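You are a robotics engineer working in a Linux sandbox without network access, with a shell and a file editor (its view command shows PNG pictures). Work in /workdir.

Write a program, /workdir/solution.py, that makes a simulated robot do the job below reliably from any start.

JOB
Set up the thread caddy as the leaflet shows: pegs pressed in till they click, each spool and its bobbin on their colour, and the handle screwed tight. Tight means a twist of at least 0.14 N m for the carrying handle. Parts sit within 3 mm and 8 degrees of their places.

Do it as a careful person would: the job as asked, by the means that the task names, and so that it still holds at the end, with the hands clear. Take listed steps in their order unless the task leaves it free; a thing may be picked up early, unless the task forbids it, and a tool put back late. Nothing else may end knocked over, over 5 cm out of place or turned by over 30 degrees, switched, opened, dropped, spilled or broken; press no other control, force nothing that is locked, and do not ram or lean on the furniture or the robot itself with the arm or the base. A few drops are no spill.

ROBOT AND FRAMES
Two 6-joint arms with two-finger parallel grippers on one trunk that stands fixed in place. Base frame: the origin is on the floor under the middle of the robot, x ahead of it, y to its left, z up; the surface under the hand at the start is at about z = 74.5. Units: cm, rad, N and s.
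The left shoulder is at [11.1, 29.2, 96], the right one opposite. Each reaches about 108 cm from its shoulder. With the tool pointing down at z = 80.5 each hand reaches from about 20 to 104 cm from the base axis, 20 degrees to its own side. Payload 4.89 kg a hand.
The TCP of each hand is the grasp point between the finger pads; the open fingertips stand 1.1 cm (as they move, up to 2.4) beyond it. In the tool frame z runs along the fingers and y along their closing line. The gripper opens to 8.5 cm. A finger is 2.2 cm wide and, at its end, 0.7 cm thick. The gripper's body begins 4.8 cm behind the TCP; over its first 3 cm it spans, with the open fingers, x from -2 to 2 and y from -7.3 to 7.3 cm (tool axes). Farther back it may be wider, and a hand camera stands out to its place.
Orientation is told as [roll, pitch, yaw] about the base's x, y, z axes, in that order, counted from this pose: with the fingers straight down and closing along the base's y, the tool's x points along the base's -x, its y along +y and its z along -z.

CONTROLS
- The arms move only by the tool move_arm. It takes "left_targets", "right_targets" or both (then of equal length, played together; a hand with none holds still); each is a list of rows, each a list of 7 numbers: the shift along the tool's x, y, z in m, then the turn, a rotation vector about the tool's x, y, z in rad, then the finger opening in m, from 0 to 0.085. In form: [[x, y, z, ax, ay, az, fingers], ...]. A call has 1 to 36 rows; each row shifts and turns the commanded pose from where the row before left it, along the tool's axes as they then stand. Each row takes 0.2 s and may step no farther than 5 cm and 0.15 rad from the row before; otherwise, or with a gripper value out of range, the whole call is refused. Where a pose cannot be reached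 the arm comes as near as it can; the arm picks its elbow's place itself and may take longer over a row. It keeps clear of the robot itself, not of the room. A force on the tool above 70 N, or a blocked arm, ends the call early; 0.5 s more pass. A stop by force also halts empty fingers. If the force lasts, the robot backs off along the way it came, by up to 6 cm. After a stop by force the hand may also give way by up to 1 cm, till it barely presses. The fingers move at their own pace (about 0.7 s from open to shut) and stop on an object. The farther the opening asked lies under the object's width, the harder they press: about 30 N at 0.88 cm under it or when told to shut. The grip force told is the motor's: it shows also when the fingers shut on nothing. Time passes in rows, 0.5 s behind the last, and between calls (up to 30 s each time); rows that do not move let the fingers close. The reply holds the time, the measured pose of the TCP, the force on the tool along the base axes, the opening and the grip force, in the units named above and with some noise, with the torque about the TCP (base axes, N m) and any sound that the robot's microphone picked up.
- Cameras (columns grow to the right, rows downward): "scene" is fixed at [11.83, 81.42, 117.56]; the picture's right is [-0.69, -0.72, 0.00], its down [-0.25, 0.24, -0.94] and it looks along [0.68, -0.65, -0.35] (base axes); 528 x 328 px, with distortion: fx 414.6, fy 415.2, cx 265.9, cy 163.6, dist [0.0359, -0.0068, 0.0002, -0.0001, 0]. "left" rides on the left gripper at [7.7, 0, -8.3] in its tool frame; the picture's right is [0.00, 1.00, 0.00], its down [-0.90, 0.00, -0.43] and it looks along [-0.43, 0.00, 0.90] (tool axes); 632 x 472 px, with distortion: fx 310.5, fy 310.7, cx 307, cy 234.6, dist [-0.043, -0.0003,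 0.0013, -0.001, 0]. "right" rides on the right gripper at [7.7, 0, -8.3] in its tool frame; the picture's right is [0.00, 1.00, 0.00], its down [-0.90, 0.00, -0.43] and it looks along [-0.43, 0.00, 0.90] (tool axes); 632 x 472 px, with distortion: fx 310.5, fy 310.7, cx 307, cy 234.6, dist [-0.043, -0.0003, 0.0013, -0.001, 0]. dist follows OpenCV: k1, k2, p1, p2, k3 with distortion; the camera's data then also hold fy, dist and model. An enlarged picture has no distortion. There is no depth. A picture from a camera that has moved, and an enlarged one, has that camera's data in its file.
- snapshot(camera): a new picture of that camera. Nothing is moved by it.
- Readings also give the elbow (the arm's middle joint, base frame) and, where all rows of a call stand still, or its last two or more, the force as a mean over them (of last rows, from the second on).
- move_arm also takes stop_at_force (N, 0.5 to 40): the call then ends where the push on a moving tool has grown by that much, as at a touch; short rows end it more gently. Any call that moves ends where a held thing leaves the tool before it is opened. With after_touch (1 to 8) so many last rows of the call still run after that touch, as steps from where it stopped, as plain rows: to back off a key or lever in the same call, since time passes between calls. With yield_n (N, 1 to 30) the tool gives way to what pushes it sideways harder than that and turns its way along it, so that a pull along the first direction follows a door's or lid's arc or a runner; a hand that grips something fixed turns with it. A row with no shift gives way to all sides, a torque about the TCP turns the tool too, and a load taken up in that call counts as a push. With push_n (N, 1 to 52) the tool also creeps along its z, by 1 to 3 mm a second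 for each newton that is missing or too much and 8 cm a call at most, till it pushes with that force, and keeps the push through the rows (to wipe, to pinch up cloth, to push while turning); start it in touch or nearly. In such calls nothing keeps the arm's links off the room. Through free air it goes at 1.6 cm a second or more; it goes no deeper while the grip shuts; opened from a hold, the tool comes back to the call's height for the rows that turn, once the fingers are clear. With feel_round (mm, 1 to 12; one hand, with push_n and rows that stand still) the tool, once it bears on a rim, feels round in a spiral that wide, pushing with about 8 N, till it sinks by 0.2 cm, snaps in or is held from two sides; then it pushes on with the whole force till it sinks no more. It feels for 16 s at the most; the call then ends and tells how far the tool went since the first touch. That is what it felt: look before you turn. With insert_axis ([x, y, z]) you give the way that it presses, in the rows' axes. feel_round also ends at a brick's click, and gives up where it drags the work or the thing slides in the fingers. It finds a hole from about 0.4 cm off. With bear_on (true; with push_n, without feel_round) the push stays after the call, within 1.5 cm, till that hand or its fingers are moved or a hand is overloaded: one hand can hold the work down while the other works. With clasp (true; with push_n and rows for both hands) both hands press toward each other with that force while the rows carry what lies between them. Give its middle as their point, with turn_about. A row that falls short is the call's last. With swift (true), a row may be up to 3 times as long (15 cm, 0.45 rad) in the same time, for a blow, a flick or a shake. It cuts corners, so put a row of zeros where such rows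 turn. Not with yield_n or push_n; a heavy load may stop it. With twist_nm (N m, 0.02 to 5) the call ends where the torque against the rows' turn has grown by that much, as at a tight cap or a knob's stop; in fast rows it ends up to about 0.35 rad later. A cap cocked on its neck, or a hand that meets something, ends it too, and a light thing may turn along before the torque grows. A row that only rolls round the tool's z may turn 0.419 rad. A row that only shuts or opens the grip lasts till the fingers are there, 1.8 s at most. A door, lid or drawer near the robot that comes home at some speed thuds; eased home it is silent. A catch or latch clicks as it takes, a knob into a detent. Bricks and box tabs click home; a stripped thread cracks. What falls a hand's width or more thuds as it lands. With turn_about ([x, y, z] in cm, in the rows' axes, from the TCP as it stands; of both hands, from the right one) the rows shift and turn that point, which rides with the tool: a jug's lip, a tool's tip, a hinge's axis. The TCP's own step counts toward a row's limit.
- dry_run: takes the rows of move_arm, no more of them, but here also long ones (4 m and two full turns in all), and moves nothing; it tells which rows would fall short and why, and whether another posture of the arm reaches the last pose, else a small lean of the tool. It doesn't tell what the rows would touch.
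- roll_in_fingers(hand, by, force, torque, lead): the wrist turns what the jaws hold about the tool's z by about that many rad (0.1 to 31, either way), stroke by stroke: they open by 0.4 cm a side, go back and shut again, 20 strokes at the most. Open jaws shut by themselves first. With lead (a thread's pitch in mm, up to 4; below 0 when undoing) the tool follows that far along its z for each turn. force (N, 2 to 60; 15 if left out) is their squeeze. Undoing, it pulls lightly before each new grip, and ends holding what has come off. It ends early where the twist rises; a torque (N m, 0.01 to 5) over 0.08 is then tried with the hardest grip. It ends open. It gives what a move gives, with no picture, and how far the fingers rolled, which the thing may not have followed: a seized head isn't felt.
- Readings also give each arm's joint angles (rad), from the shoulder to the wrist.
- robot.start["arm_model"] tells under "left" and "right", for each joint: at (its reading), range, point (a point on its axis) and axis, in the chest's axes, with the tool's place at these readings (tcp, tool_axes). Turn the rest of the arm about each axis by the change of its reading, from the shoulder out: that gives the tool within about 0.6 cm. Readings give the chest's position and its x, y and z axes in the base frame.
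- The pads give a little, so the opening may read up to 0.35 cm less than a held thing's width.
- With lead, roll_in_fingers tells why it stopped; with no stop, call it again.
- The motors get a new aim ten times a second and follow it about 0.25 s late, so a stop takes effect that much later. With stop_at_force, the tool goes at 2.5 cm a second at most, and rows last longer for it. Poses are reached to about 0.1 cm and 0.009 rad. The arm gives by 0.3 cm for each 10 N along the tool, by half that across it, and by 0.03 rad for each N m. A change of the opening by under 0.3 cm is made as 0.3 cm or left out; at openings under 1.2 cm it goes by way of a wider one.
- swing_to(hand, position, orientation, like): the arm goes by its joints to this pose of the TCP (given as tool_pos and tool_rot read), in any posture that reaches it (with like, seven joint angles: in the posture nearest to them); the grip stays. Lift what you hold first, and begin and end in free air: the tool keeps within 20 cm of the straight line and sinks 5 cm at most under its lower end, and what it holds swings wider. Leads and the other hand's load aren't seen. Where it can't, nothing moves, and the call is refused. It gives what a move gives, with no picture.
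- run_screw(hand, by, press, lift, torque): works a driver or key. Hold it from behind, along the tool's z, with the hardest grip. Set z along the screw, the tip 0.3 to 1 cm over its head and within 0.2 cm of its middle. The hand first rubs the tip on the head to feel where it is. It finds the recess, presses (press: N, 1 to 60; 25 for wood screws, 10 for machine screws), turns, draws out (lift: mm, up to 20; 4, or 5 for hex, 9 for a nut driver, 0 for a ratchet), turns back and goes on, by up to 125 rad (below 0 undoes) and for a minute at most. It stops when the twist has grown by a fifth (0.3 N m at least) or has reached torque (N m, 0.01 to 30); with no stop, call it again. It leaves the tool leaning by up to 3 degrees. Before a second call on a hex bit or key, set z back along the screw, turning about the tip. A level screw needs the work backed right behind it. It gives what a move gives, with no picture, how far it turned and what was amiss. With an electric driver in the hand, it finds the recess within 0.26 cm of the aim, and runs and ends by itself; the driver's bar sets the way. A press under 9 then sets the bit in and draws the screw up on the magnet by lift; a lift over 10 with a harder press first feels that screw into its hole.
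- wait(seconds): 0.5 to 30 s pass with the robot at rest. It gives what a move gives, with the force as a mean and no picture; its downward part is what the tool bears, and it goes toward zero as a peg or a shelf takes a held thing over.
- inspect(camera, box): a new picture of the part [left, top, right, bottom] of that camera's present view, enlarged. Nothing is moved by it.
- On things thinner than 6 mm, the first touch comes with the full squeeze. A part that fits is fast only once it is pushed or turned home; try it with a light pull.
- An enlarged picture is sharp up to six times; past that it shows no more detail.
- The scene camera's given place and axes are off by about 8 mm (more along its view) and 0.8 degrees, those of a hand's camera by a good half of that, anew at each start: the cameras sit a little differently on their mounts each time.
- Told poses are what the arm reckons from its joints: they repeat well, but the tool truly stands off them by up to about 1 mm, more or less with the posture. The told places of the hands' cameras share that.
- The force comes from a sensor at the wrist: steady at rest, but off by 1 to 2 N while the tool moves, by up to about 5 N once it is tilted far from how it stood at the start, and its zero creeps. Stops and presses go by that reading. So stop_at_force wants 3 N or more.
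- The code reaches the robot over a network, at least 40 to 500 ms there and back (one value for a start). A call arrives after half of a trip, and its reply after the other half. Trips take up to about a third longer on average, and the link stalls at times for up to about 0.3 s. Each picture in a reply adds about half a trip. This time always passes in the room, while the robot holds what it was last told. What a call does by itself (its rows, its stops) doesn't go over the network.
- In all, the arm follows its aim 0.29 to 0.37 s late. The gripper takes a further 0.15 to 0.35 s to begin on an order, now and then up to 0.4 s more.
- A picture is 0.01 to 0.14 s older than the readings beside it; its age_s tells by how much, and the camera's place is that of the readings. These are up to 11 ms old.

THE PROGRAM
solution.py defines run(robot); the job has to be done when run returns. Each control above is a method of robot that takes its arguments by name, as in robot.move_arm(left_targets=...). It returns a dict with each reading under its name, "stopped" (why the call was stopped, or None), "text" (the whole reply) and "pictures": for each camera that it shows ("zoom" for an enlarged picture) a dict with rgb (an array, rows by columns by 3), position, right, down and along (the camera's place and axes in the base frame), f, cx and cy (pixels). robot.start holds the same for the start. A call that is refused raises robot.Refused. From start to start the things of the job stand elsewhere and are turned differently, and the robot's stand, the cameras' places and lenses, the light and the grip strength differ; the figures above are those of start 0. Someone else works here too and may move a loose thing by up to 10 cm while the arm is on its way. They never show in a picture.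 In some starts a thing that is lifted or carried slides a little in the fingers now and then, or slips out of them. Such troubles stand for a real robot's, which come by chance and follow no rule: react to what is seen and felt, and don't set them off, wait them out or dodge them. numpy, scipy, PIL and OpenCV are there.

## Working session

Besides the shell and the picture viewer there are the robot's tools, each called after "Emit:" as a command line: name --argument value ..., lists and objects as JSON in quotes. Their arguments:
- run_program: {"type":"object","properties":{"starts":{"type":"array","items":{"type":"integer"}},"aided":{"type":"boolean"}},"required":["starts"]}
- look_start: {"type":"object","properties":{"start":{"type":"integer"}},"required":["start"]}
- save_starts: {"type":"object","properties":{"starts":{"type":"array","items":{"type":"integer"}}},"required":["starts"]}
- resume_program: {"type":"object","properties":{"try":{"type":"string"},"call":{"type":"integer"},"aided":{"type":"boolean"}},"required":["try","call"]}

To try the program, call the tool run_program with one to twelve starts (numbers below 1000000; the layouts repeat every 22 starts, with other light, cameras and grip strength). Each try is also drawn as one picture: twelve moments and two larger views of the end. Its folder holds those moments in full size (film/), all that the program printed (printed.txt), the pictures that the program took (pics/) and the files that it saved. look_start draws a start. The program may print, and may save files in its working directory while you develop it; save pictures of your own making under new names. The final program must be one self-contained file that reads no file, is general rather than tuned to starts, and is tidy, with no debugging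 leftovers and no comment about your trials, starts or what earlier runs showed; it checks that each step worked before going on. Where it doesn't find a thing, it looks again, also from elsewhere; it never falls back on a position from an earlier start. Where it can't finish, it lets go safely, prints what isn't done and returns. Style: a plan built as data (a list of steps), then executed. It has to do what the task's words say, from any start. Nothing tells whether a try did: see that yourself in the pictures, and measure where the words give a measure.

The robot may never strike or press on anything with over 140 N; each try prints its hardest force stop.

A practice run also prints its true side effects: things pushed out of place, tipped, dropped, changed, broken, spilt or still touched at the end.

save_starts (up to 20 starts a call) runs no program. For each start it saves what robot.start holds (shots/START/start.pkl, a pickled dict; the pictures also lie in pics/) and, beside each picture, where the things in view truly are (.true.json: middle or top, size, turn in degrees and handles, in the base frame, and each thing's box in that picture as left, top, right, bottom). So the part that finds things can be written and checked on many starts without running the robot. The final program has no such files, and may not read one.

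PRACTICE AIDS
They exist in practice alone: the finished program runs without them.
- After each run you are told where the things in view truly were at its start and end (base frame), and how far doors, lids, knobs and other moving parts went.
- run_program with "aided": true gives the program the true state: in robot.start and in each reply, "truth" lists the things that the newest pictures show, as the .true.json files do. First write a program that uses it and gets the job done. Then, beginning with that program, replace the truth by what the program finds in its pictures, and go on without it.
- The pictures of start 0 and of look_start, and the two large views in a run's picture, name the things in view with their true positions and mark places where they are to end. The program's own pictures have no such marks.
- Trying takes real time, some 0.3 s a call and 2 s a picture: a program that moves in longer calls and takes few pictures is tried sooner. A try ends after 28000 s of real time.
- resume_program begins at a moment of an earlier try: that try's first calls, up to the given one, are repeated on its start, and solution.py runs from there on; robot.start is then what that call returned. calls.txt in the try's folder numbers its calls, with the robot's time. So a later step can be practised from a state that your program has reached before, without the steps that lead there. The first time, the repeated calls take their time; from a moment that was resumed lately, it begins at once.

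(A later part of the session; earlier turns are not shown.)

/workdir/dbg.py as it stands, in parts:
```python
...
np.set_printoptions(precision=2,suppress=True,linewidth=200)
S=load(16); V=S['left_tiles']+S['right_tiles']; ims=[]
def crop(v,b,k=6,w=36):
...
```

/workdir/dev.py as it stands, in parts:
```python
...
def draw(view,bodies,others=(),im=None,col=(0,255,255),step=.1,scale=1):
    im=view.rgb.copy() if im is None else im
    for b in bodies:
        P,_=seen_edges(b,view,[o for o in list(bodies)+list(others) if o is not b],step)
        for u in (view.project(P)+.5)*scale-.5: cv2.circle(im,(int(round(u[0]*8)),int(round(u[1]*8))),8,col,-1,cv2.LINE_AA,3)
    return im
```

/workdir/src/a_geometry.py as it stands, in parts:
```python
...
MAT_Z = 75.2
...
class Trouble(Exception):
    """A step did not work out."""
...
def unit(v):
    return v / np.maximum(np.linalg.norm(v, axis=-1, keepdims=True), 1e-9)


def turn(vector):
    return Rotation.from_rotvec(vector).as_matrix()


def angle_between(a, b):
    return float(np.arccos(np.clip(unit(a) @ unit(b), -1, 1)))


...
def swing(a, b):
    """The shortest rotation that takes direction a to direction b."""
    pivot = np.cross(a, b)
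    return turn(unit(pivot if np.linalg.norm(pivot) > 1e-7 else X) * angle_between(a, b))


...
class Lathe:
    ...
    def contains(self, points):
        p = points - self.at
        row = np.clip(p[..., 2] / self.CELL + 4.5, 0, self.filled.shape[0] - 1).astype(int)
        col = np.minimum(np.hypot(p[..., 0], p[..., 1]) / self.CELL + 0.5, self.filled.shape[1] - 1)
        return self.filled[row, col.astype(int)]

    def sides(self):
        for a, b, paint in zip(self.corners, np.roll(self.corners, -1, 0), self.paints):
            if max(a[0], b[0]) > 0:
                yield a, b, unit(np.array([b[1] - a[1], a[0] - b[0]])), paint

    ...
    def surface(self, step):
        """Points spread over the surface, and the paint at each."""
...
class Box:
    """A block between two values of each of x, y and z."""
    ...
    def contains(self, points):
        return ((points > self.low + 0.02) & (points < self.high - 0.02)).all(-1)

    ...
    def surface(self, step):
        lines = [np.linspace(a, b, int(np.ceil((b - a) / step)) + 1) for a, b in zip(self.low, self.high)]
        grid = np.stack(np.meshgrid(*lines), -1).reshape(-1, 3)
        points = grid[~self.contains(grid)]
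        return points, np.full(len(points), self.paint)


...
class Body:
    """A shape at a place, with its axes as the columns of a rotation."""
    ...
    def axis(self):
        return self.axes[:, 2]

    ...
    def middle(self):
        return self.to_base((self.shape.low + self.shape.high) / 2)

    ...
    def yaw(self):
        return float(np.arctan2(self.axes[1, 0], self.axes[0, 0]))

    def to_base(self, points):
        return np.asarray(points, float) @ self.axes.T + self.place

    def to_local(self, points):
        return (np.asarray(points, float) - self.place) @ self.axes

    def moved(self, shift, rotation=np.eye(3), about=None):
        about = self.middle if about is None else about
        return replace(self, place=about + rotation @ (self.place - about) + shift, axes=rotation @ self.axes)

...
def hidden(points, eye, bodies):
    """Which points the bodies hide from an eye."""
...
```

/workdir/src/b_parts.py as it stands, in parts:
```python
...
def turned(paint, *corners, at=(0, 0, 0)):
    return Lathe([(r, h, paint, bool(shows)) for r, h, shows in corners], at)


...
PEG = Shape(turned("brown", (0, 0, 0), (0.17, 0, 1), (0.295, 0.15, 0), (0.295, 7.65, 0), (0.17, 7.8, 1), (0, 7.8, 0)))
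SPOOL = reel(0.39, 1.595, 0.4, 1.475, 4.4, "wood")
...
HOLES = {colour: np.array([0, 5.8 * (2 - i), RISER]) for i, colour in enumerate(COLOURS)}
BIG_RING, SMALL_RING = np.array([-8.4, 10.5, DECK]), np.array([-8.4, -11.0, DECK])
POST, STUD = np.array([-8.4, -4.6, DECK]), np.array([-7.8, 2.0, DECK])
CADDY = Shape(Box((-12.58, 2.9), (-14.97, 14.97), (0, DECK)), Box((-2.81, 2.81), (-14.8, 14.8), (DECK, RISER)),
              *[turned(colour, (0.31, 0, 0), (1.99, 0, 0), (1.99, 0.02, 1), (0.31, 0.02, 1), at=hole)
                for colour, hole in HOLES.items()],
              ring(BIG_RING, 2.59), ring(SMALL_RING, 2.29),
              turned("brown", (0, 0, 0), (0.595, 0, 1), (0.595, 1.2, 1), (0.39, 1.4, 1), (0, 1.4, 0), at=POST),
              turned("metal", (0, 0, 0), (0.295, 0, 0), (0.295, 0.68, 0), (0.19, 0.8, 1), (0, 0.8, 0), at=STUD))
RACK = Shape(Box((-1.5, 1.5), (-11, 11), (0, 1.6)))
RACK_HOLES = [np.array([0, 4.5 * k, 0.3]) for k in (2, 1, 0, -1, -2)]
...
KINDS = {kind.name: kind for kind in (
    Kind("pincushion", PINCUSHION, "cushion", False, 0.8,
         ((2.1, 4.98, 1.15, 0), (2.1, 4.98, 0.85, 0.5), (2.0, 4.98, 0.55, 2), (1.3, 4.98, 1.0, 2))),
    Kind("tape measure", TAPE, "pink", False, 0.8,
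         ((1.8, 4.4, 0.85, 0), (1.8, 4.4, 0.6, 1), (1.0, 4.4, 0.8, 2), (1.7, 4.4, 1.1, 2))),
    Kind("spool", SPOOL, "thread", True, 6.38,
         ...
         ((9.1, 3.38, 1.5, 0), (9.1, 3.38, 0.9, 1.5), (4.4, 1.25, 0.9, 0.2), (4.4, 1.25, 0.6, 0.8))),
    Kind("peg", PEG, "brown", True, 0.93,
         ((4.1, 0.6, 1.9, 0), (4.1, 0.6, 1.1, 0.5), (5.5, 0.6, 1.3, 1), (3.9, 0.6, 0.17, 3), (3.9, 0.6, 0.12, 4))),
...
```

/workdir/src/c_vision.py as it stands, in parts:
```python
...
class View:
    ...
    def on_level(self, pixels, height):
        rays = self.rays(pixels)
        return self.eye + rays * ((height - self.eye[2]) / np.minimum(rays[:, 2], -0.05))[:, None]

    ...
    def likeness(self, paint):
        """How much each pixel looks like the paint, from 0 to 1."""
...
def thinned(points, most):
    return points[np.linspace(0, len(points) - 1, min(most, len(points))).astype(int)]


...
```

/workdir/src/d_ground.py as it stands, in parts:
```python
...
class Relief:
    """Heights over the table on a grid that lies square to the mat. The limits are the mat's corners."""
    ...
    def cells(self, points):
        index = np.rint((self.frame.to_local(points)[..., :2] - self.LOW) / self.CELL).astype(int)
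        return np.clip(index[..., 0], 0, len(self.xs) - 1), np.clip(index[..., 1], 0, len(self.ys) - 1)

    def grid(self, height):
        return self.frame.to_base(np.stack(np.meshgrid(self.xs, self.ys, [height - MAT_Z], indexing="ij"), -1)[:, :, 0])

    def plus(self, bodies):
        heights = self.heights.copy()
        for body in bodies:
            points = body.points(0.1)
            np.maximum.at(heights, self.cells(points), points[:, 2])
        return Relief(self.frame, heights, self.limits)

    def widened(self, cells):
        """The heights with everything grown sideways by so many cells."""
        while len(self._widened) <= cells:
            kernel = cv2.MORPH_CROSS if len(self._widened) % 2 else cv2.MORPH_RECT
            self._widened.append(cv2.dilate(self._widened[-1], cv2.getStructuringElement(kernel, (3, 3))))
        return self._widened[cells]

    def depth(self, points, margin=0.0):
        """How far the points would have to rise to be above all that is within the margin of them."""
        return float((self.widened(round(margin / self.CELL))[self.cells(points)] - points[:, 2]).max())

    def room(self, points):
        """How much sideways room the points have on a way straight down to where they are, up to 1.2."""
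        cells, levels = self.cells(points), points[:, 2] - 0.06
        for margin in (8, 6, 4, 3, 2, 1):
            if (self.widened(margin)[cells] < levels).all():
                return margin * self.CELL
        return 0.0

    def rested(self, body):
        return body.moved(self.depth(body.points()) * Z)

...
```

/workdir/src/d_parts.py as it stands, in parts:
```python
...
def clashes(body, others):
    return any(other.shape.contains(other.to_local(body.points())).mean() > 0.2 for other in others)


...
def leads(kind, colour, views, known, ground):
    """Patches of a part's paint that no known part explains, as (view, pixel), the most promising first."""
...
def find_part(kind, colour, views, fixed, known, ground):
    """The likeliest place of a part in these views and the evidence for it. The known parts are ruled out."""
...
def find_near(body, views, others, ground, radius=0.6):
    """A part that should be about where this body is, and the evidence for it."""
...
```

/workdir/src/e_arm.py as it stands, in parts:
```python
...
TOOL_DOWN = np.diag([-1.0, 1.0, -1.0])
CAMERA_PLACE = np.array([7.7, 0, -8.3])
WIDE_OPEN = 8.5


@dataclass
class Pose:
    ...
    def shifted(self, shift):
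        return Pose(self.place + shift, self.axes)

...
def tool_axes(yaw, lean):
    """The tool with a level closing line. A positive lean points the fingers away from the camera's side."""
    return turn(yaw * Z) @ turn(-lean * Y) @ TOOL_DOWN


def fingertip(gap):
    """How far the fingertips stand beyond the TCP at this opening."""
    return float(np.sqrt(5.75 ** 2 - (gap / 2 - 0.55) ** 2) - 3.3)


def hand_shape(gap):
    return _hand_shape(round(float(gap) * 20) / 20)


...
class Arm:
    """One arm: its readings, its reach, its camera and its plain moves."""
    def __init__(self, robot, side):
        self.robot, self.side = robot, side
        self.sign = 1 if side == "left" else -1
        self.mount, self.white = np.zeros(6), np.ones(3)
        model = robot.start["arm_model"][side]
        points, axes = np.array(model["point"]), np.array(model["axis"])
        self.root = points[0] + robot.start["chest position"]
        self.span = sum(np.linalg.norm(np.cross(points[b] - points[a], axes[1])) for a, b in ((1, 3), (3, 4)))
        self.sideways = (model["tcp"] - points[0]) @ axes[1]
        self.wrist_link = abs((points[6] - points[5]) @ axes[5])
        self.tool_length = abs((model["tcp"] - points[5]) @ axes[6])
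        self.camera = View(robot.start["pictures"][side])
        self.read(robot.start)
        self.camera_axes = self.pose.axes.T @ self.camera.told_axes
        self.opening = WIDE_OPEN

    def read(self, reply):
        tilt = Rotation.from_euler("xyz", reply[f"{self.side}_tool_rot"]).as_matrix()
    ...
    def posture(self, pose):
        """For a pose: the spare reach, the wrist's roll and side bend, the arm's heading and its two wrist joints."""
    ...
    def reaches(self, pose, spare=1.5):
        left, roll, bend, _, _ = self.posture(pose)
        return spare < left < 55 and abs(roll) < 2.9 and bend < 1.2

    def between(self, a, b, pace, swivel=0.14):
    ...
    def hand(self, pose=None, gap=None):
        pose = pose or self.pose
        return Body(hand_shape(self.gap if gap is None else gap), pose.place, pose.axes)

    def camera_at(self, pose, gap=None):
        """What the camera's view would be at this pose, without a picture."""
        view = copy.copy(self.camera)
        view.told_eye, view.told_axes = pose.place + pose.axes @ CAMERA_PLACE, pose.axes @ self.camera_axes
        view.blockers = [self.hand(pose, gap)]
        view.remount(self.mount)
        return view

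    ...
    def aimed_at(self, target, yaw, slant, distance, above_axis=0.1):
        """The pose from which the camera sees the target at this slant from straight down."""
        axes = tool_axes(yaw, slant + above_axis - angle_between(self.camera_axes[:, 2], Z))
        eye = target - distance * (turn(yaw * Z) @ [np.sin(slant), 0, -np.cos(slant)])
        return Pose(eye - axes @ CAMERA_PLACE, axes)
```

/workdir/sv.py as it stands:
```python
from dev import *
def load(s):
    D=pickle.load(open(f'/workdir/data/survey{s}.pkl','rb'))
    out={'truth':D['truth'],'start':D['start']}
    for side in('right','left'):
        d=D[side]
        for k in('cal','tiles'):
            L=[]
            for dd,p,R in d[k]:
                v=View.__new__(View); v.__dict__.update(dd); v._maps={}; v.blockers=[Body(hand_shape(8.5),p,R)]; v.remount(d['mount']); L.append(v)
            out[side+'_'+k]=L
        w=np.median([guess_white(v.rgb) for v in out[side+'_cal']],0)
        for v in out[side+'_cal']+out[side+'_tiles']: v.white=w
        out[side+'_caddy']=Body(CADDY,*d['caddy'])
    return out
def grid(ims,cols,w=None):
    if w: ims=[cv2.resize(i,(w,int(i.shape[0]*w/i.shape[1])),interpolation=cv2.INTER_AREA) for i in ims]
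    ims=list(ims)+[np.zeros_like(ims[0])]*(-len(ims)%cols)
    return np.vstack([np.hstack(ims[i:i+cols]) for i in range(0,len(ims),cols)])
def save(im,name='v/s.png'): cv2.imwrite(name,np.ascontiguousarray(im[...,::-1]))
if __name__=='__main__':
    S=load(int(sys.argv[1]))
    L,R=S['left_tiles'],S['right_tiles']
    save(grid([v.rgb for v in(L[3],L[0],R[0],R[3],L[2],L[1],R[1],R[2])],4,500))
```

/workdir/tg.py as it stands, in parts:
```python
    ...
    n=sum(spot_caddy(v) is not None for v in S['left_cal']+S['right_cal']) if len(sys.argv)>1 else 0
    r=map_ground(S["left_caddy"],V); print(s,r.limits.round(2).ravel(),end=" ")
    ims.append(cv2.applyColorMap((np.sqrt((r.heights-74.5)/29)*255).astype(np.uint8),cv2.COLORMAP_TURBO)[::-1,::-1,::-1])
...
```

```bash
cd /workdir && cat > src/f_scene.py <<'E'


# ---------------------------------------------------------------- what is known of the table

@dataclass(frozen=True, eq=False)
class Step:
    """One part to put in: its seat in the caddy's frame, how it is made fast, and how proud it stands till then."""

    kind: Kind
    colour: str
    seat: np.ndarray
    finish: str = ""
    proud: float = 0.0

    @property
    def name(self):
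        return f"peg of the {self.colour} hole" if self.kind.name == "peg" else f"{self.colour} {self.kind.name}".strip()

    @property
    def thread(self):
        return self.colour if self.kind.paint == "thread" else ""


class Scene:
    """The ground, the caddy, the rack, the loose parts as last seen, and the steps that are done."""

    def __init__(self, steps, caddy):
        self.steps, self.caddy = steps, caddy
        self.ground = self.rack = self._footing = None
        self.loose, self.done = {}, []

    def seated(self, step, proud=0.0, caddy=None):
        caddy = caddy or self.caddy
        return Body(step.kind.shape, caddy.to_base(step.seat + proud * Z), caddy.axes, step.thread)

    def on_seat(self, step, body):
        """How high a part stands over its seat if it is upright and in line with it, else None."""
        body = head_up(body) if step.kind.reversible else body
        off = body.place - self.seated(step).place
        if np.hypot(*off[:2]) < 0.3 and body.axis[2] > np.cos(0.13) and -0.3 < off[2] < step.kind.entry - 0.3:
            return float(off[2])
        return None

    def fixtures(self):
        return [self.caddy] + [self.rack] * (self.rack is not None)

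    def parts(self, but=None):
        return ([self.seated(step) for step in self.done if step is not but]
                + [body for step, body in self.loose.items() if step is not but])

    def bodies(self, but=None):
        return self.fixtures() + self.parts(but)

    def footing(self):
        """The relief of all that a part may rest on."""
        key = [np.round(np.r_[body.place * 4, body.yaw * 60]).tolist() for body in self.fixtures()]
        if self._footing is None or self._footing[0] != key:
            self._footing = key, self.ground.plus(self.fixtures())
        return self._footing[1]

    def relief(self, but=None):
        return self.footing().plus(self.parts(but))

    def expected(self, step):
        """Where to look first for a part: where it was, on its seat, and for a peg in the rack."""
        places = [self.loose[step]] if step in self.loose else []
        places += [self.seated(step, proud) for proud in {0.0, step.proud} if self.ground and step in self.loose]
        if step.kind.name == "peg" and self.rack:
            holes = sorted(self.rack.to_base(RACK_HOLES), key=lambda hole: -self.caddy.to_local(hole)[1])
            places += [Body(PEG, hole) for hole in holes]
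        return places

    def read(self, views):
        """Finds the loose parts in pictures of the whole table. Gives the steps whose parts don't show."""
        found = {}
        wanted = [step for kind in KINDS.values() for step in self.steps if step.kind is kind and step not in self.done]

        def known():
            return [self.seated(step) for step in self.done] + list(found.values())

        for step in wanted:
            for guess in self.expected(step):
                others = self.fixtures() + known()
                body, sureness = find_near(guess, views, others, self.footing(), 1.2)
                if sureness > SURE - 0.1 and not clashes(body, known()):
                    found[step] = body
                    break
        for step in wanted:
            if step not in found:
                body, sureness = find_part(step.kind, step.thread, views, self.fixtures(), known(), self.footing())
                if sureness > SEEN:
                    found[step] = body
        self.loose = found
        return [step for step in wanted if step not in found]
E
cat > src/g_planning.py <<'E'


# ---------------------------------------------------------------- planning a part's way

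ROOM_COSTS = {8: 0, 6: 0.1, 4: 0.4, 3: 0.9, 2: 2, 1: 5, 0: np.inf}
STEEPEST = 1.1
HOVER = 1.0


@dataclass
class Hold:
    """The tool's pose in the frame of the part that it holds."""

    place: np.ndarray
    axes: np.ndarray
    lean: float
    width: float
    cost: float

    def on(self, body):
        return Pose(body.to_base(self.place), body.axes @ self.axes)


@dataclass
class Reach:
    """A part as a hand meets it, with the opening that the fingers have beside it."""

    cost: float
    body: Body = None
    opening: float = 0.0


@dataclass
class Transfer:
    arm: "Arm"
    hold: Hold
    pick: Reach
    put: Reach
    cost: float
    to_seat: bool = False


@functools.lru_cache(maxsize=None)
def holds(kind):
    """All the ways to hold a part with the closing line across its axis."""
    found = []
    for (height, width, reach, cost), lean, offset in itertools.product(
            kind.grips, np.pi / 20 * np.arange(-20, 20), (0, -0.5, 0.5)):
        axes = tool_axes(0, lean)
        place = height * Z + axes @ [offset, 0, reach - fingertip(width)]
        points = (kind.shape.surface(0.25)[0] - place) @ axes
        if not hand_shape(width + 0.5).contains(points - 0.5 * Z).any():
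            found.append(Hold(place, axes, lean, width, cost + abs(offset)))
    return found


def tilt_of(direction):
    return angle_between(direction, Z)


def tilt_cost(tilt):
    return 1.5 * tilt + 2 * tilt ** 2 if tilt < STEEPEST else np.inf


def turned_over(body):
    return body.moved(np.zeros(3), turn(np.pi * body.axes[:, 1]), body.to_base([0, 0, body.shape.height / 2]))


def head_up(body):
    return turned_over(body) if body.axis[2] < 0 else body


def squared(body, yaw):
    """The same round part with its y axis level; if it stands upright, at this yaw."""
    heading = np.arctan2(body.axis[1], body.axis[0]) if abs(body.axis[2]) < 0.999 else yaw
    frame = turn(heading * Z) @ turn(tilt_of(body.axis) * Y)
    return replace(body, axes=swing(frame[:, 2], body.axis) @ frame)


def best_reach(arm, hold, bodies, relief, margins, rise, limit):
    """The cheapest way to meet any of these bodies with this hold, coming straight down from the rise."""
    options = []
    for body in bodies:
        pose = hold.on(body)
        cost = tilt_cost(tilt_of(-pose.axes[:, 2]))
        if cost < limit and arm.reaches(pose) and arm.reaches(pose.shifted(rise * Z), 1.0):
            spare, roll = arm.posture(pose)[:2]
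            options.append((cost + 0.05 * roll ** 2 + 0.1 * max(5 - spare, 0), body, pose))
    best = Reach(limit)
    for cost, body, pose in sorted(options, key=lambda option: option[0]):
        if cost >= best.cost:
            break
        shut = relief.room(arm.bulk(pose, hold.width)[arm.beside(hold.width)])
        if cost + ROOM_COSTS[shut] < best.cost and relief.depth(arm.hand(pose, hold.width).points(0.3)) < -0.06:
            for margin in margins:
                total = cost + ROOM_COSTS[min(shut, relief.room(arm.bulk(pose, hold.width + margin)))]
                if total < best.cost:
                    best = Reach(total, body, hold.width + margin)
    return best if best.body else None
E
```

```text
(no output)
```

```bash
cd /workdir && python - <<'E'
p='src/g_planning.py'; s=open(p).read()
a=s.index('def best_reach(')
s=s[:a]+'''def spun(body, count=24):
    return [replace(body, axes=body.axes @ turn(2 * np.pi * k / count * Z)) for k in range(count)]


def swivelled(body):
    """A part that is to be put down, at each yaw that it may have."""
    if body.axis[2] > 0.99:
        return spun(body)
    return [turned.moved(np.zeros(3), turn(np.pi * k / 6 * Z)) for turned in spun(body, 2) for k in range(12)]


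def best_reach(arm, hold, bodies, around, limit, with_part=None, weight=1):
    """The cheapest way for this hold to meet one of the bodies, coming straight down, or None.

    The relief around is all but the part itself; a part that is to be picked up is in the second relief too.
    """
    options = []
    for body in bodies:
        pose = hold.on(body)
        cost = weight * tilt_cost(tilt_of(-pose.axes[:, 2]))
        if cost < limit and arm.reaches(pose) and arm.reaches(pose.shifted(RISE * Z), 1.0):
            spare, roll = arm.posture(pose)[:2]
            options.append((cost + 0.05 * roll ** 2 + 0.1 * max(5 - spare, 0), body, pose))
    best = Reach(limit)
    for cost, body, pose in sorted(options, key=lambda option: option[0]):
        if cost >= best.cost:
            break
        shut = ROOM_COSTS[around.room(arm.bulk(pose, hold.width))]
        for margin, penalty in PICK_MARGINS if with_part else PUT_MARGINS:
            if cost + shut + penalty < best.cost:
                opened = ROOM_COSTS[(with_part or around).room(arm.bulk(pose, hold.width + margin))]
                if cost + max(shut, opened) + penalty < best.cost:
                    best = Reach(cost + max(shut, opened) + penalty, body, hold.width + margin)
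    return best if best.body else None


class Picks:
    """The ways in which the arms can take a part that lies there, worked out as they are asked for."""

    def __init__(self, kind, body, around):
        self.kind, self.around, self.with_part = kind, around, around.plus([body])
        ends = [body, turned_over(body)] if kind.reversible else [body]
        self.ends = [spun(squared(end, around.frame.yaw)) for end in ends]
        self._reaches = {}

    def reach(self, arm, hold, end):
        key = arm.side, id(hold), end
        if key not in self._reaches:
            self._reaches[key] = best_reach(arm, hold, self.ends[end], self.around, COSTLIEST, self.with_part)
        return self._reaches[key]

    def transfer(self, arms, target, limit, step=None):
        """The cheapest way to bring the part to the target, which with a step is that step's seat; or None."""
        weight = SEAT_WEIGHT if step else 1
        options = []
        for hold, (end, bodies) in itertools.product(holds(self.kind), enumerate(self.ends)):
            if step and step.finish == "screw" and (hold.lean or abs(hold.place[0]) > 0.1 or hold.width < 3):
                continue
            taking, giving = (tilt_cost(abs(abs(hold.lean) - tilt_of(body.axis))) for body in (bodies[0], target))
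            options.append((hold.cost + taking + weight * giving, weight * giving, hold, end))
        around, targets, best = self.around.cleared(target), swivelled(target), None
        for least, giving, hold, end in sorted(options, key=lambda option: option[0]):
            for arm in arms:
                pick = least < limit and self.reach(arm, hold, end)
                if pick and hold.cost + pick.cost + giving < limit:
                    put = best_reach(arm, hold, targets, around, limit - hold.cost - pick.cost, weight=weight)
                    if put:
                        best = Transfer(arm, hold, pick, put, hold.cost + pick.cost + put.cost, bool(step))
                        limit = best.cost - 0.05
        return best


def free_spots(relief, near, count):
    """Places on the mat with much room round them, not far from the given points."""
    free = (np.abs(relief.heights - MAT_Z) < 0.05).astype(np.uint8)
    room = cv2.distanceTransform(free, cv2.DIST_L2, 5)[::7, ::7].ravel() * relief.CELL
    places = relief.grid(MAT_Z)[::7, ::7].reshape(-1, 3)
    scores = np.minimum(room, 8) - 0.06 * sum(np.linalg.norm((places - point)[:, :2], axis=1) for point in near)
    spots = []
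    for index in np.argsort(-scores):
        if room[index] > 3.5 and all(np.linalg.norm(places[index] - spot) > 7 for spot in spots):
            spots.append(places[index])
            if len(spots) == count:
                break
    return spots


def laid_down(kind, spot, relief):
    """A part lying on its side at a spot."""
    ways = [Body(kind.shape, np.zeros(3), turn(tilt * Y)) for tilt in np.pi / 2 + 0.01 * np.arange(-10, 11)]
    body = min(ways, key=lambda way: way.middle[2] - way.points()[:, 2].min())
    return relief.rested(body.moved(spot - body.middle))


def plan_transfer(scene, step, arms, all_arms):
    """The next move of a step's part: to its seat, or else to a spot from where that is easier. None if there is none."""
    kind, body, seat = step.kind, scene.loose[step], scene.seated(step, step.proud)
    around = scene.relief(but=step)
    picks = Picks(kind, body, around)
    best = picks.transfer(arms, seat, COSTLIEST, step)
    limit = best.cost if best else 2 * COSTLIEST
    spots = free_spots(around, [seat.place, body.middle], 6) if limit > DETOUR + 0.5 else []
    for spot in spots if kind.name != "peg" else []:
        standing = Body(kind.shape, spot, scene.caddy.axes, step.thread)
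        first = picks.transfer(arms, standing, min(limit - DETOUR, COSTLIEST))
        second = first and Picks(kind, standing, around).transfer(all_arms, seat, limit - DETOUR - first.cost, step)
        if second:
            best, limit = first, first.cost + DETOUR + second.cost - 0.5
    for spot in spots if limit > COSTLIEST and body.axis[2] < 0.9 else []:
        first = picks.transfer(arms, laid_down(kind, spot, around), COSTLIEST)
        if first and first.cost + DETOUR + 7 < limit:
            return first
    return best


def viewpoints(arm, body, others, relief):
    """Two poses from which the camera sees a body well, from different sides."""
    heading = arm.posture(Pose(body.middle, TOOL_DOWN))[3]
    points, options = thinned(body.points(0.5), 40), []
    for swivel, slant in itertools.product(0.45 * np.arange(-5, 6), (0.3, 0.55, 0.8)):
        for distance in (20, 25, 31):
            pose = arm.aimed_at(body.middle, heading + swivel, slant, distance)
            if arm.reaches(pose, 2) and relief.depth(arm.bulk(pose, arm.opening), 1.2) < -1.5:
                view = arm.camera_at(pose)
                cost = 3 * hidden(points, view.eye, others).mean() + 0.06 * swivel ** 2 + abs(slant - 0.55) + 0.04 * distance
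                options.append((cost, view.eye - body.middle, pose))
                break
    if len(options) < 2:
        raise Trouble("no place to look from")
    pair = min(itertools.combinations(options, 2),
               key=lambda two: two[0][0] + two[1][0] + 3 * max(0.7 - angle_between(two[0][1], two[1][1]), 0))
    return sorted((option[2] for option in pair), key=lambda pose: np.linalg.norm(pose.axes - arm.pose.axes))
'''
s=s.replace('''ROOM_COSTS = {8: 0, 6: 0.1, 4: 0.4, 3: 0.9, 2: 2, 1: 5, 0: np.inf}
STEEPEST = 1.1
HOVER = 1.0
''','''# A plan's cost grows with the tool's tilt, with a poor grip and with too little room (in cells of the relief).
ROOM_COSTS = {8: 0, 6: 0.1, 4: 0.4, 3: 0.9, 2: 2, 1: 5, 0: np.inf}
PICK_MARGINS, PUT_MARGINS = ((2.7, 0), (1.5, 0), (0.9, 0)), ((1.4, 0), (0.7, 0.4))
STEEPEST, SEAT_WEIGHT, DETOUR, COSTLIEST = 1.1, 3, 2.0, 11
RISE = 7.5
''')
s=s.replace("@dataclass\nclass Hold","@dataclass(eq=False)\nclass Hold")
s=s.replace("key = arm.side, id(hold), end","key = arm, hold, end")
s=s.replace('''    arm: "Arm"''','''    arm: Arm''')
open(p,'w').write(s)
p='src/d_ground.py'; s=open(p).read()
s=s.replace('''        """How much sideways room the points have on a way straight down to where they are, up to 1.2."""''','''        """How many cells of sideways room the points have on a way straight down to where they are, up to 8."""''')
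s=s.replace('''                return margin * self.CELL
        return 0.0''','''                return margin
        return 0''')
s=s.replace('''    def widened(self''','''    def cleared(self, body):
        """The relief without whatever will be inside a part that is put there."""
        points = body.points(0.1)
        outline = cv2.convexHull(np.stack(self.cells(points)[::-1], 1).astype(np.int32))
        inside = cv2.fillConvexPoly(np.zeros(self.heights.shape, np.uint8), outline, 1) > 0
        return Relief(self.frame, np.where(inside, np.minimum(self.heights, np.float32(points[:, 2].min())), self.heights),
                      self.limits)

    def widened(self''')
open(p,'w').write(s)
p='src/e_arm.py'; s=open(p).read()
s=s.replace('''        return spare < left < 55 and abs(roll) < 2.9 and bend < 1.2
''','''        return spare < left < 55 and abs(roll) < 2.9 and bend < 1.2 and self.sign * pose.place[1] > -35

    def drawn_in(self, pose):
        """The pose, brought toward the shoulder as far as is needed to reach it."""
        for _ in range(4):
            short = 1.0 - self.posture(pose)[0]
            if short > 0:
                pose = pose.shifted((short + 0.1) * unit((self.root - pose.place + self.tool_length * pose.axes[:, 2]) * [1, 1, 0]))
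        return pose

    def bulk(self, pose, gap):
        """Points on the hand and round the joints of the wrist."""
        joints = (pose.place - 18 * pose.axes[:, 2], *self.posture(pose)[4])
        return np.concatenate([self.hand(pose, gap).points(0.35)]
                              + [joint + radius * LOWER_BALL for joint, radius in zip(joints, (5.5, 6.5, 6.5, 6.5))])
''')
s=s.replace('''WIDE_OPEN = 8.5
''','''WIDE_OPEN = 8.5
LOWER_BALL = unit(Box((-1, 1), (-1, 1), (-1, 0.01)).surface(0.25)[0])
''')
s=s.replace('''        self.opening = WIDE_OPEN

''','''        self.opening, self.load = WIDE_OPEN, None
        self.park = Pose(np.array([42, 52 * self.sign, 110.0]), TOOL_DOWN)

''')
s=s.replace('''    def camera_at(''','''    def take(self, body):
        """Notes that the hand holds this body."""
        self.load = replace(body, place=(body.place - self.pose.place) @ self.pose.axes, axes=self.pose.axes.T @ body.axes)

    def held(self, pose=None):
        pose = pose or self.pose
        return replace(self.load, place=pose.place + pose.axes @ self.load.place, axes=pose.axes @ self.load.axes)

    def pose_to_put(self, target):
        """The nearest pose that has the load where the target is."""
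        axes = swing(self.held().axis, target.axis) @ self.pose.axes
        return Pose(target.place - axes @ self.load.place, axes)

    def camera_at(''')
open(p,'w').write(s)
E
cat > tp.py <<'E'
from sv import *
import time,types,multiprocessing as mp
np.set_printoptions(precision=2,suppress=True,linewidth=200)
exec(open('src/z_plan.py').read().split('def run')[0])
def world(s):
    W=pickle.load(open(f'data/world{s}.pkl','rb')); c=Body(CADDY,*W['caddy'])
    sc=Scene(PLAN,c); sc.ground=Relief(c,W['heights'],W['limits']); sc.rack=Body(RACK,*W['rack'])
    pegs=sorted([Body(PEG,p) for p,_ in W['pegs']],key=lambda b:-c.to_local(b.place)[1])
    for st in PLAN:
        if st.kind.name=='peg': sc.loose[st]=pegs.pop(0)
        elif (st.kind.name,st.thread) in W['found']: sc.loose[st]=Body(st.kind.shape,*W['found'][st.kind.name,st.thread],st.thread)
    rb=types.SimpleNamespace(start=W['start']); return sc,[Arm(rb,x) for x in('right','left')]
def desc(t):
    p=t.hold.on(t.pick.body); q=t.hold.on(t.put.body)
    return f"{t.arm.side[0]}{'' if t.to_seat else '>up' if t.put.body.axis[2]>.9 else '>lie'}[{t.cost:.1f} h{t.hold.cost:.1f} p{t.pick.cost:.1f}/{tilt_of(-p.axes[:,2]):.1f} q{t.put.cost:.1f}/{tilt_of(-q.axes[:,2]):.1f}]"
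def one(s):
    sc,arms=world(s); out=[]; T=time.time(); costs=[]
    for st in PLAN:
        if st not in sc.loose: out.append('missing '+st.name); continue
        t0=time.time(); o=[]; worst=0
        for k in range(4):
            t=plan_transfer(sc,st,arms,arms)
            if t is None: o.append('!!NONE'); worst=99; break
            o.append(desc(t)); worst=max(worst,t.cost)
            if t.to_seat: break
            sc.loose[st]=t.put.body
        costs.append(worst)
        if worst>2.5 or len(o)>1: out.append(f"{st.kind.name[:3]}{st.colour[:1]} "+' '.join(o)+f' {time.time()-t0:.0f}s')
        del sc.loose[st]; sc.done.append(st)
    return f"{s} {time.time()-T:.0f}s med {np.median(costs):.1f} "+' | '.join(out)
if __name__=='__main__':
    cv2.setNumThreads(1)
    with mp.Pool(2) as p:
        for r in p.imap(one,[int(a) for a in sys.argv[1:]] or range(22)): print(r,flush=True)
E
cat > src/z_plan.py <<'E'


# ---------------------------------------------------------------- the leaflet's steps

PLAN = (
    [Step(KINDS["peg"], colour, hole - KINDS["peg"].entry * Z, "press", 0.49) for colour, hole in HOLES.items()]
    + [Step(KINDS["spool"], colour, hole) for colour, hole in HOLES.items()]
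    + [Step(KINDS["bobbin"], colour, hole + SPOOL.height * Z) for colour, hole in HOLES.items()]
    + [Step(KINDS["pincushion"], "", BIG_RING), Step(KINDS["thimble"], "", POST),
       Step(KINDS["tape measure"], "", SMALL_RING), Step(KINDS["handle"], "", STUD, "screw", 0.5)]
)


def run(robot):
    pass
E
sed -i 's/Kind("peg", PEG, "brown", True, 0.93,/Kind("peg", PEG, "brown", True, 1.42,/' src/b_parts.py
export OMP_NUM_THREADS=1 OPENBLAS_NUM_THREADS=1; time python tf.py
```

```text
0 2/12s rack[-19.23   0.06] pegs0.68 
1 2/21s rack[-19.25  -0.03] pegs0.60 
2 1/12s rack[-19.27   0.04] pegs0.66 
3 1/26s rack[-19.25   0.  ] pegs0.58 han e0.41 d0.00 t93/ 11s | !bobr e0.66 d0.20 t9/0 1s
4 1/12s rack[-19.27  -0.05] pegs0.53 bobp e0.67 d0.17 t4/0 1s
5 1/14s rack[-19.29   0.17] pegs0.68 
6 1/22s rack[-19.31   0.05] pegs0.64 pin e0.65 d0.28 t0/0 7s | tap e0.68 d0.24 t5/0 5s | bobg e0.65 d0.03 t0/0 1s
7 1/15s rack[-19.26   0.06] pegs0.66 
8 1/25s rack[-19.29   0.15] pegs0.62 bobr e0.60 d0.07 t0/0 5s | !boby e0.58 d0.26 t19/0 3s | bobg e0.62 d0.03 t0/0 2s | bobp e0.63 d0.04 t0/0 2s
9 1/11s rack[-19.23   0.03] pegs0.65 
10 1/14s rack[-19.21   0.03] pegs0.61 bobb e0.64 d0.01 t0/0 2s | bobp e0.66 d0.16 t5/0 1s
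11 1/21s rack[-19.3    0.04] pegs0.59 !bobr e0.65 d0.30 t19/0 3s | !boby e0.72 d0.70 t5/0 0s | bobb e0.64 d0.08 t0/0 3s | bobp e0.62 d0.04 t5/0 3s
12 1/15s rack[-19.27  -0.01] pegs0.67 !spog e0.77 d1.20 t19/15 2s | bobr e0.64 d0.06 t21/25 3s
13 1/28s rack[-19.27   0.06] pegs0.68 spor e0.63 d0.15 t0/0 9s | !bobr e0.61 d0.14 t19/27 3s | boby e0.65 d0.12 t6/0 1s | bobp e0.61 d0.02 t0/0 3s
14 1/25s rack[-19.26   0.02] pegs0.56 han e0.54 d0.00 t90/ 11s | !boby e0.58 d0.15 t15/27 3s
15 1/21s rack[-19.26   0.1 ] pegs0.64 pin e0.64 d0.12 t0/0 7s | !bobg e0.62 d0.40 t11/0 2s
16 1/31s rack[-19.28  -0.08] pegs0.63 han e0.82 d0.00 t87/ 12s | boby e0.63 d0.07 t0/0 5s
17 1/31s rack[-19.27  -0.09] pegs0.64 pin e0.73 d0.25 t0/0 1s | tap e0.66 d0.28 t0/0 1s | spop e0.63 d0.13 t0/0 7s | bobr e0.63 d0.10 t0/0 3s | boby e0.63 d0.13 t0/0 4s | !bobg e0.62 d0.29 t17/0 2s | !bobb e0.66 d0.19 t9/0 1s | bobp e0.63 d0.10 t0/0 3s
18 1/24s rack[-19.3   -0.01] pegs0.64 han e0.91 d0.00 t88/ 11s | bobr e0.64 d0.03 t0/0 5s
19 1/21s rack[-19.23  -0.92] pegs0.00 !bobr e0.62 d0.28 t19/0 3s | boby e0.60 d0.16 t5/0 4s | bobg e0.63 d0.14 t27/26 2s
20 1/39s rack[-19.34   0.03] pegs0.63 pin e0.59 d0.10 t0/0 8s | spop e0.65 d0.14 t0/0 7s | han e0.40 d0.00 t99/ 10s | bobr e0.64 d0.06 t0/0 4s
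21 1/33s rack[-19.28   0.02] pegs0.59 han e0.45 d0.00 t89/ 12s | boby e0.60 d0.17 t18/24 3s | bobb e0.61 d0.11 t5/0 2s | bobp e0.62 d0.12 t0/0 2s
real	4m2.312s
user	7m48.884s
sys	0m1.349s
```

```bash
cd /workdir && export OMP_NUM_THREADS=1 OPENBLAS_NUM_THREADS=1 && cat > t3.py <<'E'
from cstat import *
np.set_printoptions(precision=2,suppress=True,linewidth=200)
ims=[]
for s in (3,14,20,21):
    S=load(s); V=S['left_tiles']+S['right_tiles']; c=S['left_caddy']; W=pickle.load(open(f'data/world{s}.pkl','rb')); g=Relief(c,W['heights'],W['limits']).plus([c,Body(RACK,*W['rack'])])
    B={k:Body(KINDS[k[0]].shape,p,a,k[1]) for k,(p,a) in W['found'].items()}; h=B.pop(('handle',''))
    L=leads(KINDS['handle'],'',V,[b for k,b in B.items() if k[0] in('spool','pincushion','tape measure')]+[Body(PEG,*p) for p in W['pegs']],g)
    print(s,c.to_local(h.middle),[(V.index(v),c.to_local(v.on_level(p[None],MAT_Z))[0,:2].round(0).tolist()) for v,p in L[:8]])
    for i in(0,3): ims.append(draw(V[i],[h],step=.25))
    ims.append(np.repeat((255*V[0].likeness('brown'))[...,None],3,2).astype(np.uint8))
save(grid(ims,6,320))
E
python t3.py; time python tp.py 0 1 2 4
```

```text
3 [-29.34  54.51   1.02] [(1, [1.0, 26.0]), (2, [1.0, 25.0]), (1, [-6.0, 10.0]), (5, [-6.0, -11.0]), (2, [-29.0, 56.0]), (0, [-8.0, 10.0]), (4, [-8.0, -11.0]), (1, [-29.0, 30.0])]
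14 [ 8.45 29.87  1.71] [(3, [9.0, 29.0]), (0, [8.0, 30.0]), (5, [-6.0, -11.0]), (1, [-6.0, 10.0]), (0, [-8.0, 10.0]), (4, [-8.0, -11.0]), (5, [-29.0, -15.0]), (2, [-29.0, 26.0])]
20 [-28.93  54.54   1.29] [(1, [1.0, 39.0]), (2, [2.0, 38.0]), (1, [-6.0, 10.0]), (5, [-7.0, -11.0]), (0, [-8.0, 10.0]), (2, [-29.0, 56.0]), (4, [-8.0, -11.0]), (1, [-29.0, 30.0])]
21 [ 2.74 22.73  0.79] [(1, [1.0, 24.0]), (2, [1.0, 23.0]), (1, [-6.0, 10.0]), (5, [-6.0, -11.0]), (0, [-8.0, 10.0]), (4, [-8.0, -11.0]), (5, [-29.0, -15.0]), (6, [-29.0, -29.0])]
0 5s med 0.1 bobg r>up[0.0 h0.0 p0.0/0.0 q0.0/0.0] l[0.0 h0.0 p0.0/0.0 q0.0/0.0] 1s | han l>up[5.5 h0.2 p1.3/0.4 q4.1/1.1] l[0.0 h0.0 p0.0/0.0 q0.0/0.0] 1s
1 9s med 0.2 spog l>up[5.4 h0.6 p2.4/0.7 q2.4/0.8] l[0.0 h0.0 p0.0/0.0 q0.0/0.0] 1s | boby r>up[0.0 h0.0 p0.0/0.0 q0.0/0.0] l[0.0 h0.0 p0.0/0.0 q0.0/0.0] 3s | han l>lie[3.5 h0.7 p2.4/0.2 q0.4/0.2] l>up[5.1 h0.2 p1.7/0.6 q3.2/0.9] l[0.0 h0.0 p0.0/0.0 q0.0/0.0] 2s
2 2s med 0.0 han l>up[8.6 h1.3 p3.2/0.5 q4.1/1.1] l[0.0 h0.0 p0.0/0.0 q0.0/0.0] 1s
4 4s med 0.0 boby l[3.6 h0.5 p3.1/0.7 q0.0/0.0] 1s | han l>lie[0.5 h0.2 p0.2/0.1 q0.1/0.0] l>up[5.1 h0.2 p1.7/0.6 q3.2/0.9] l[0.0 h0.0 p0.0/0.0 q0.0/0.0] 1s
real	0m11.070s
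user	0m19.952s
sys	0m0.172s
```

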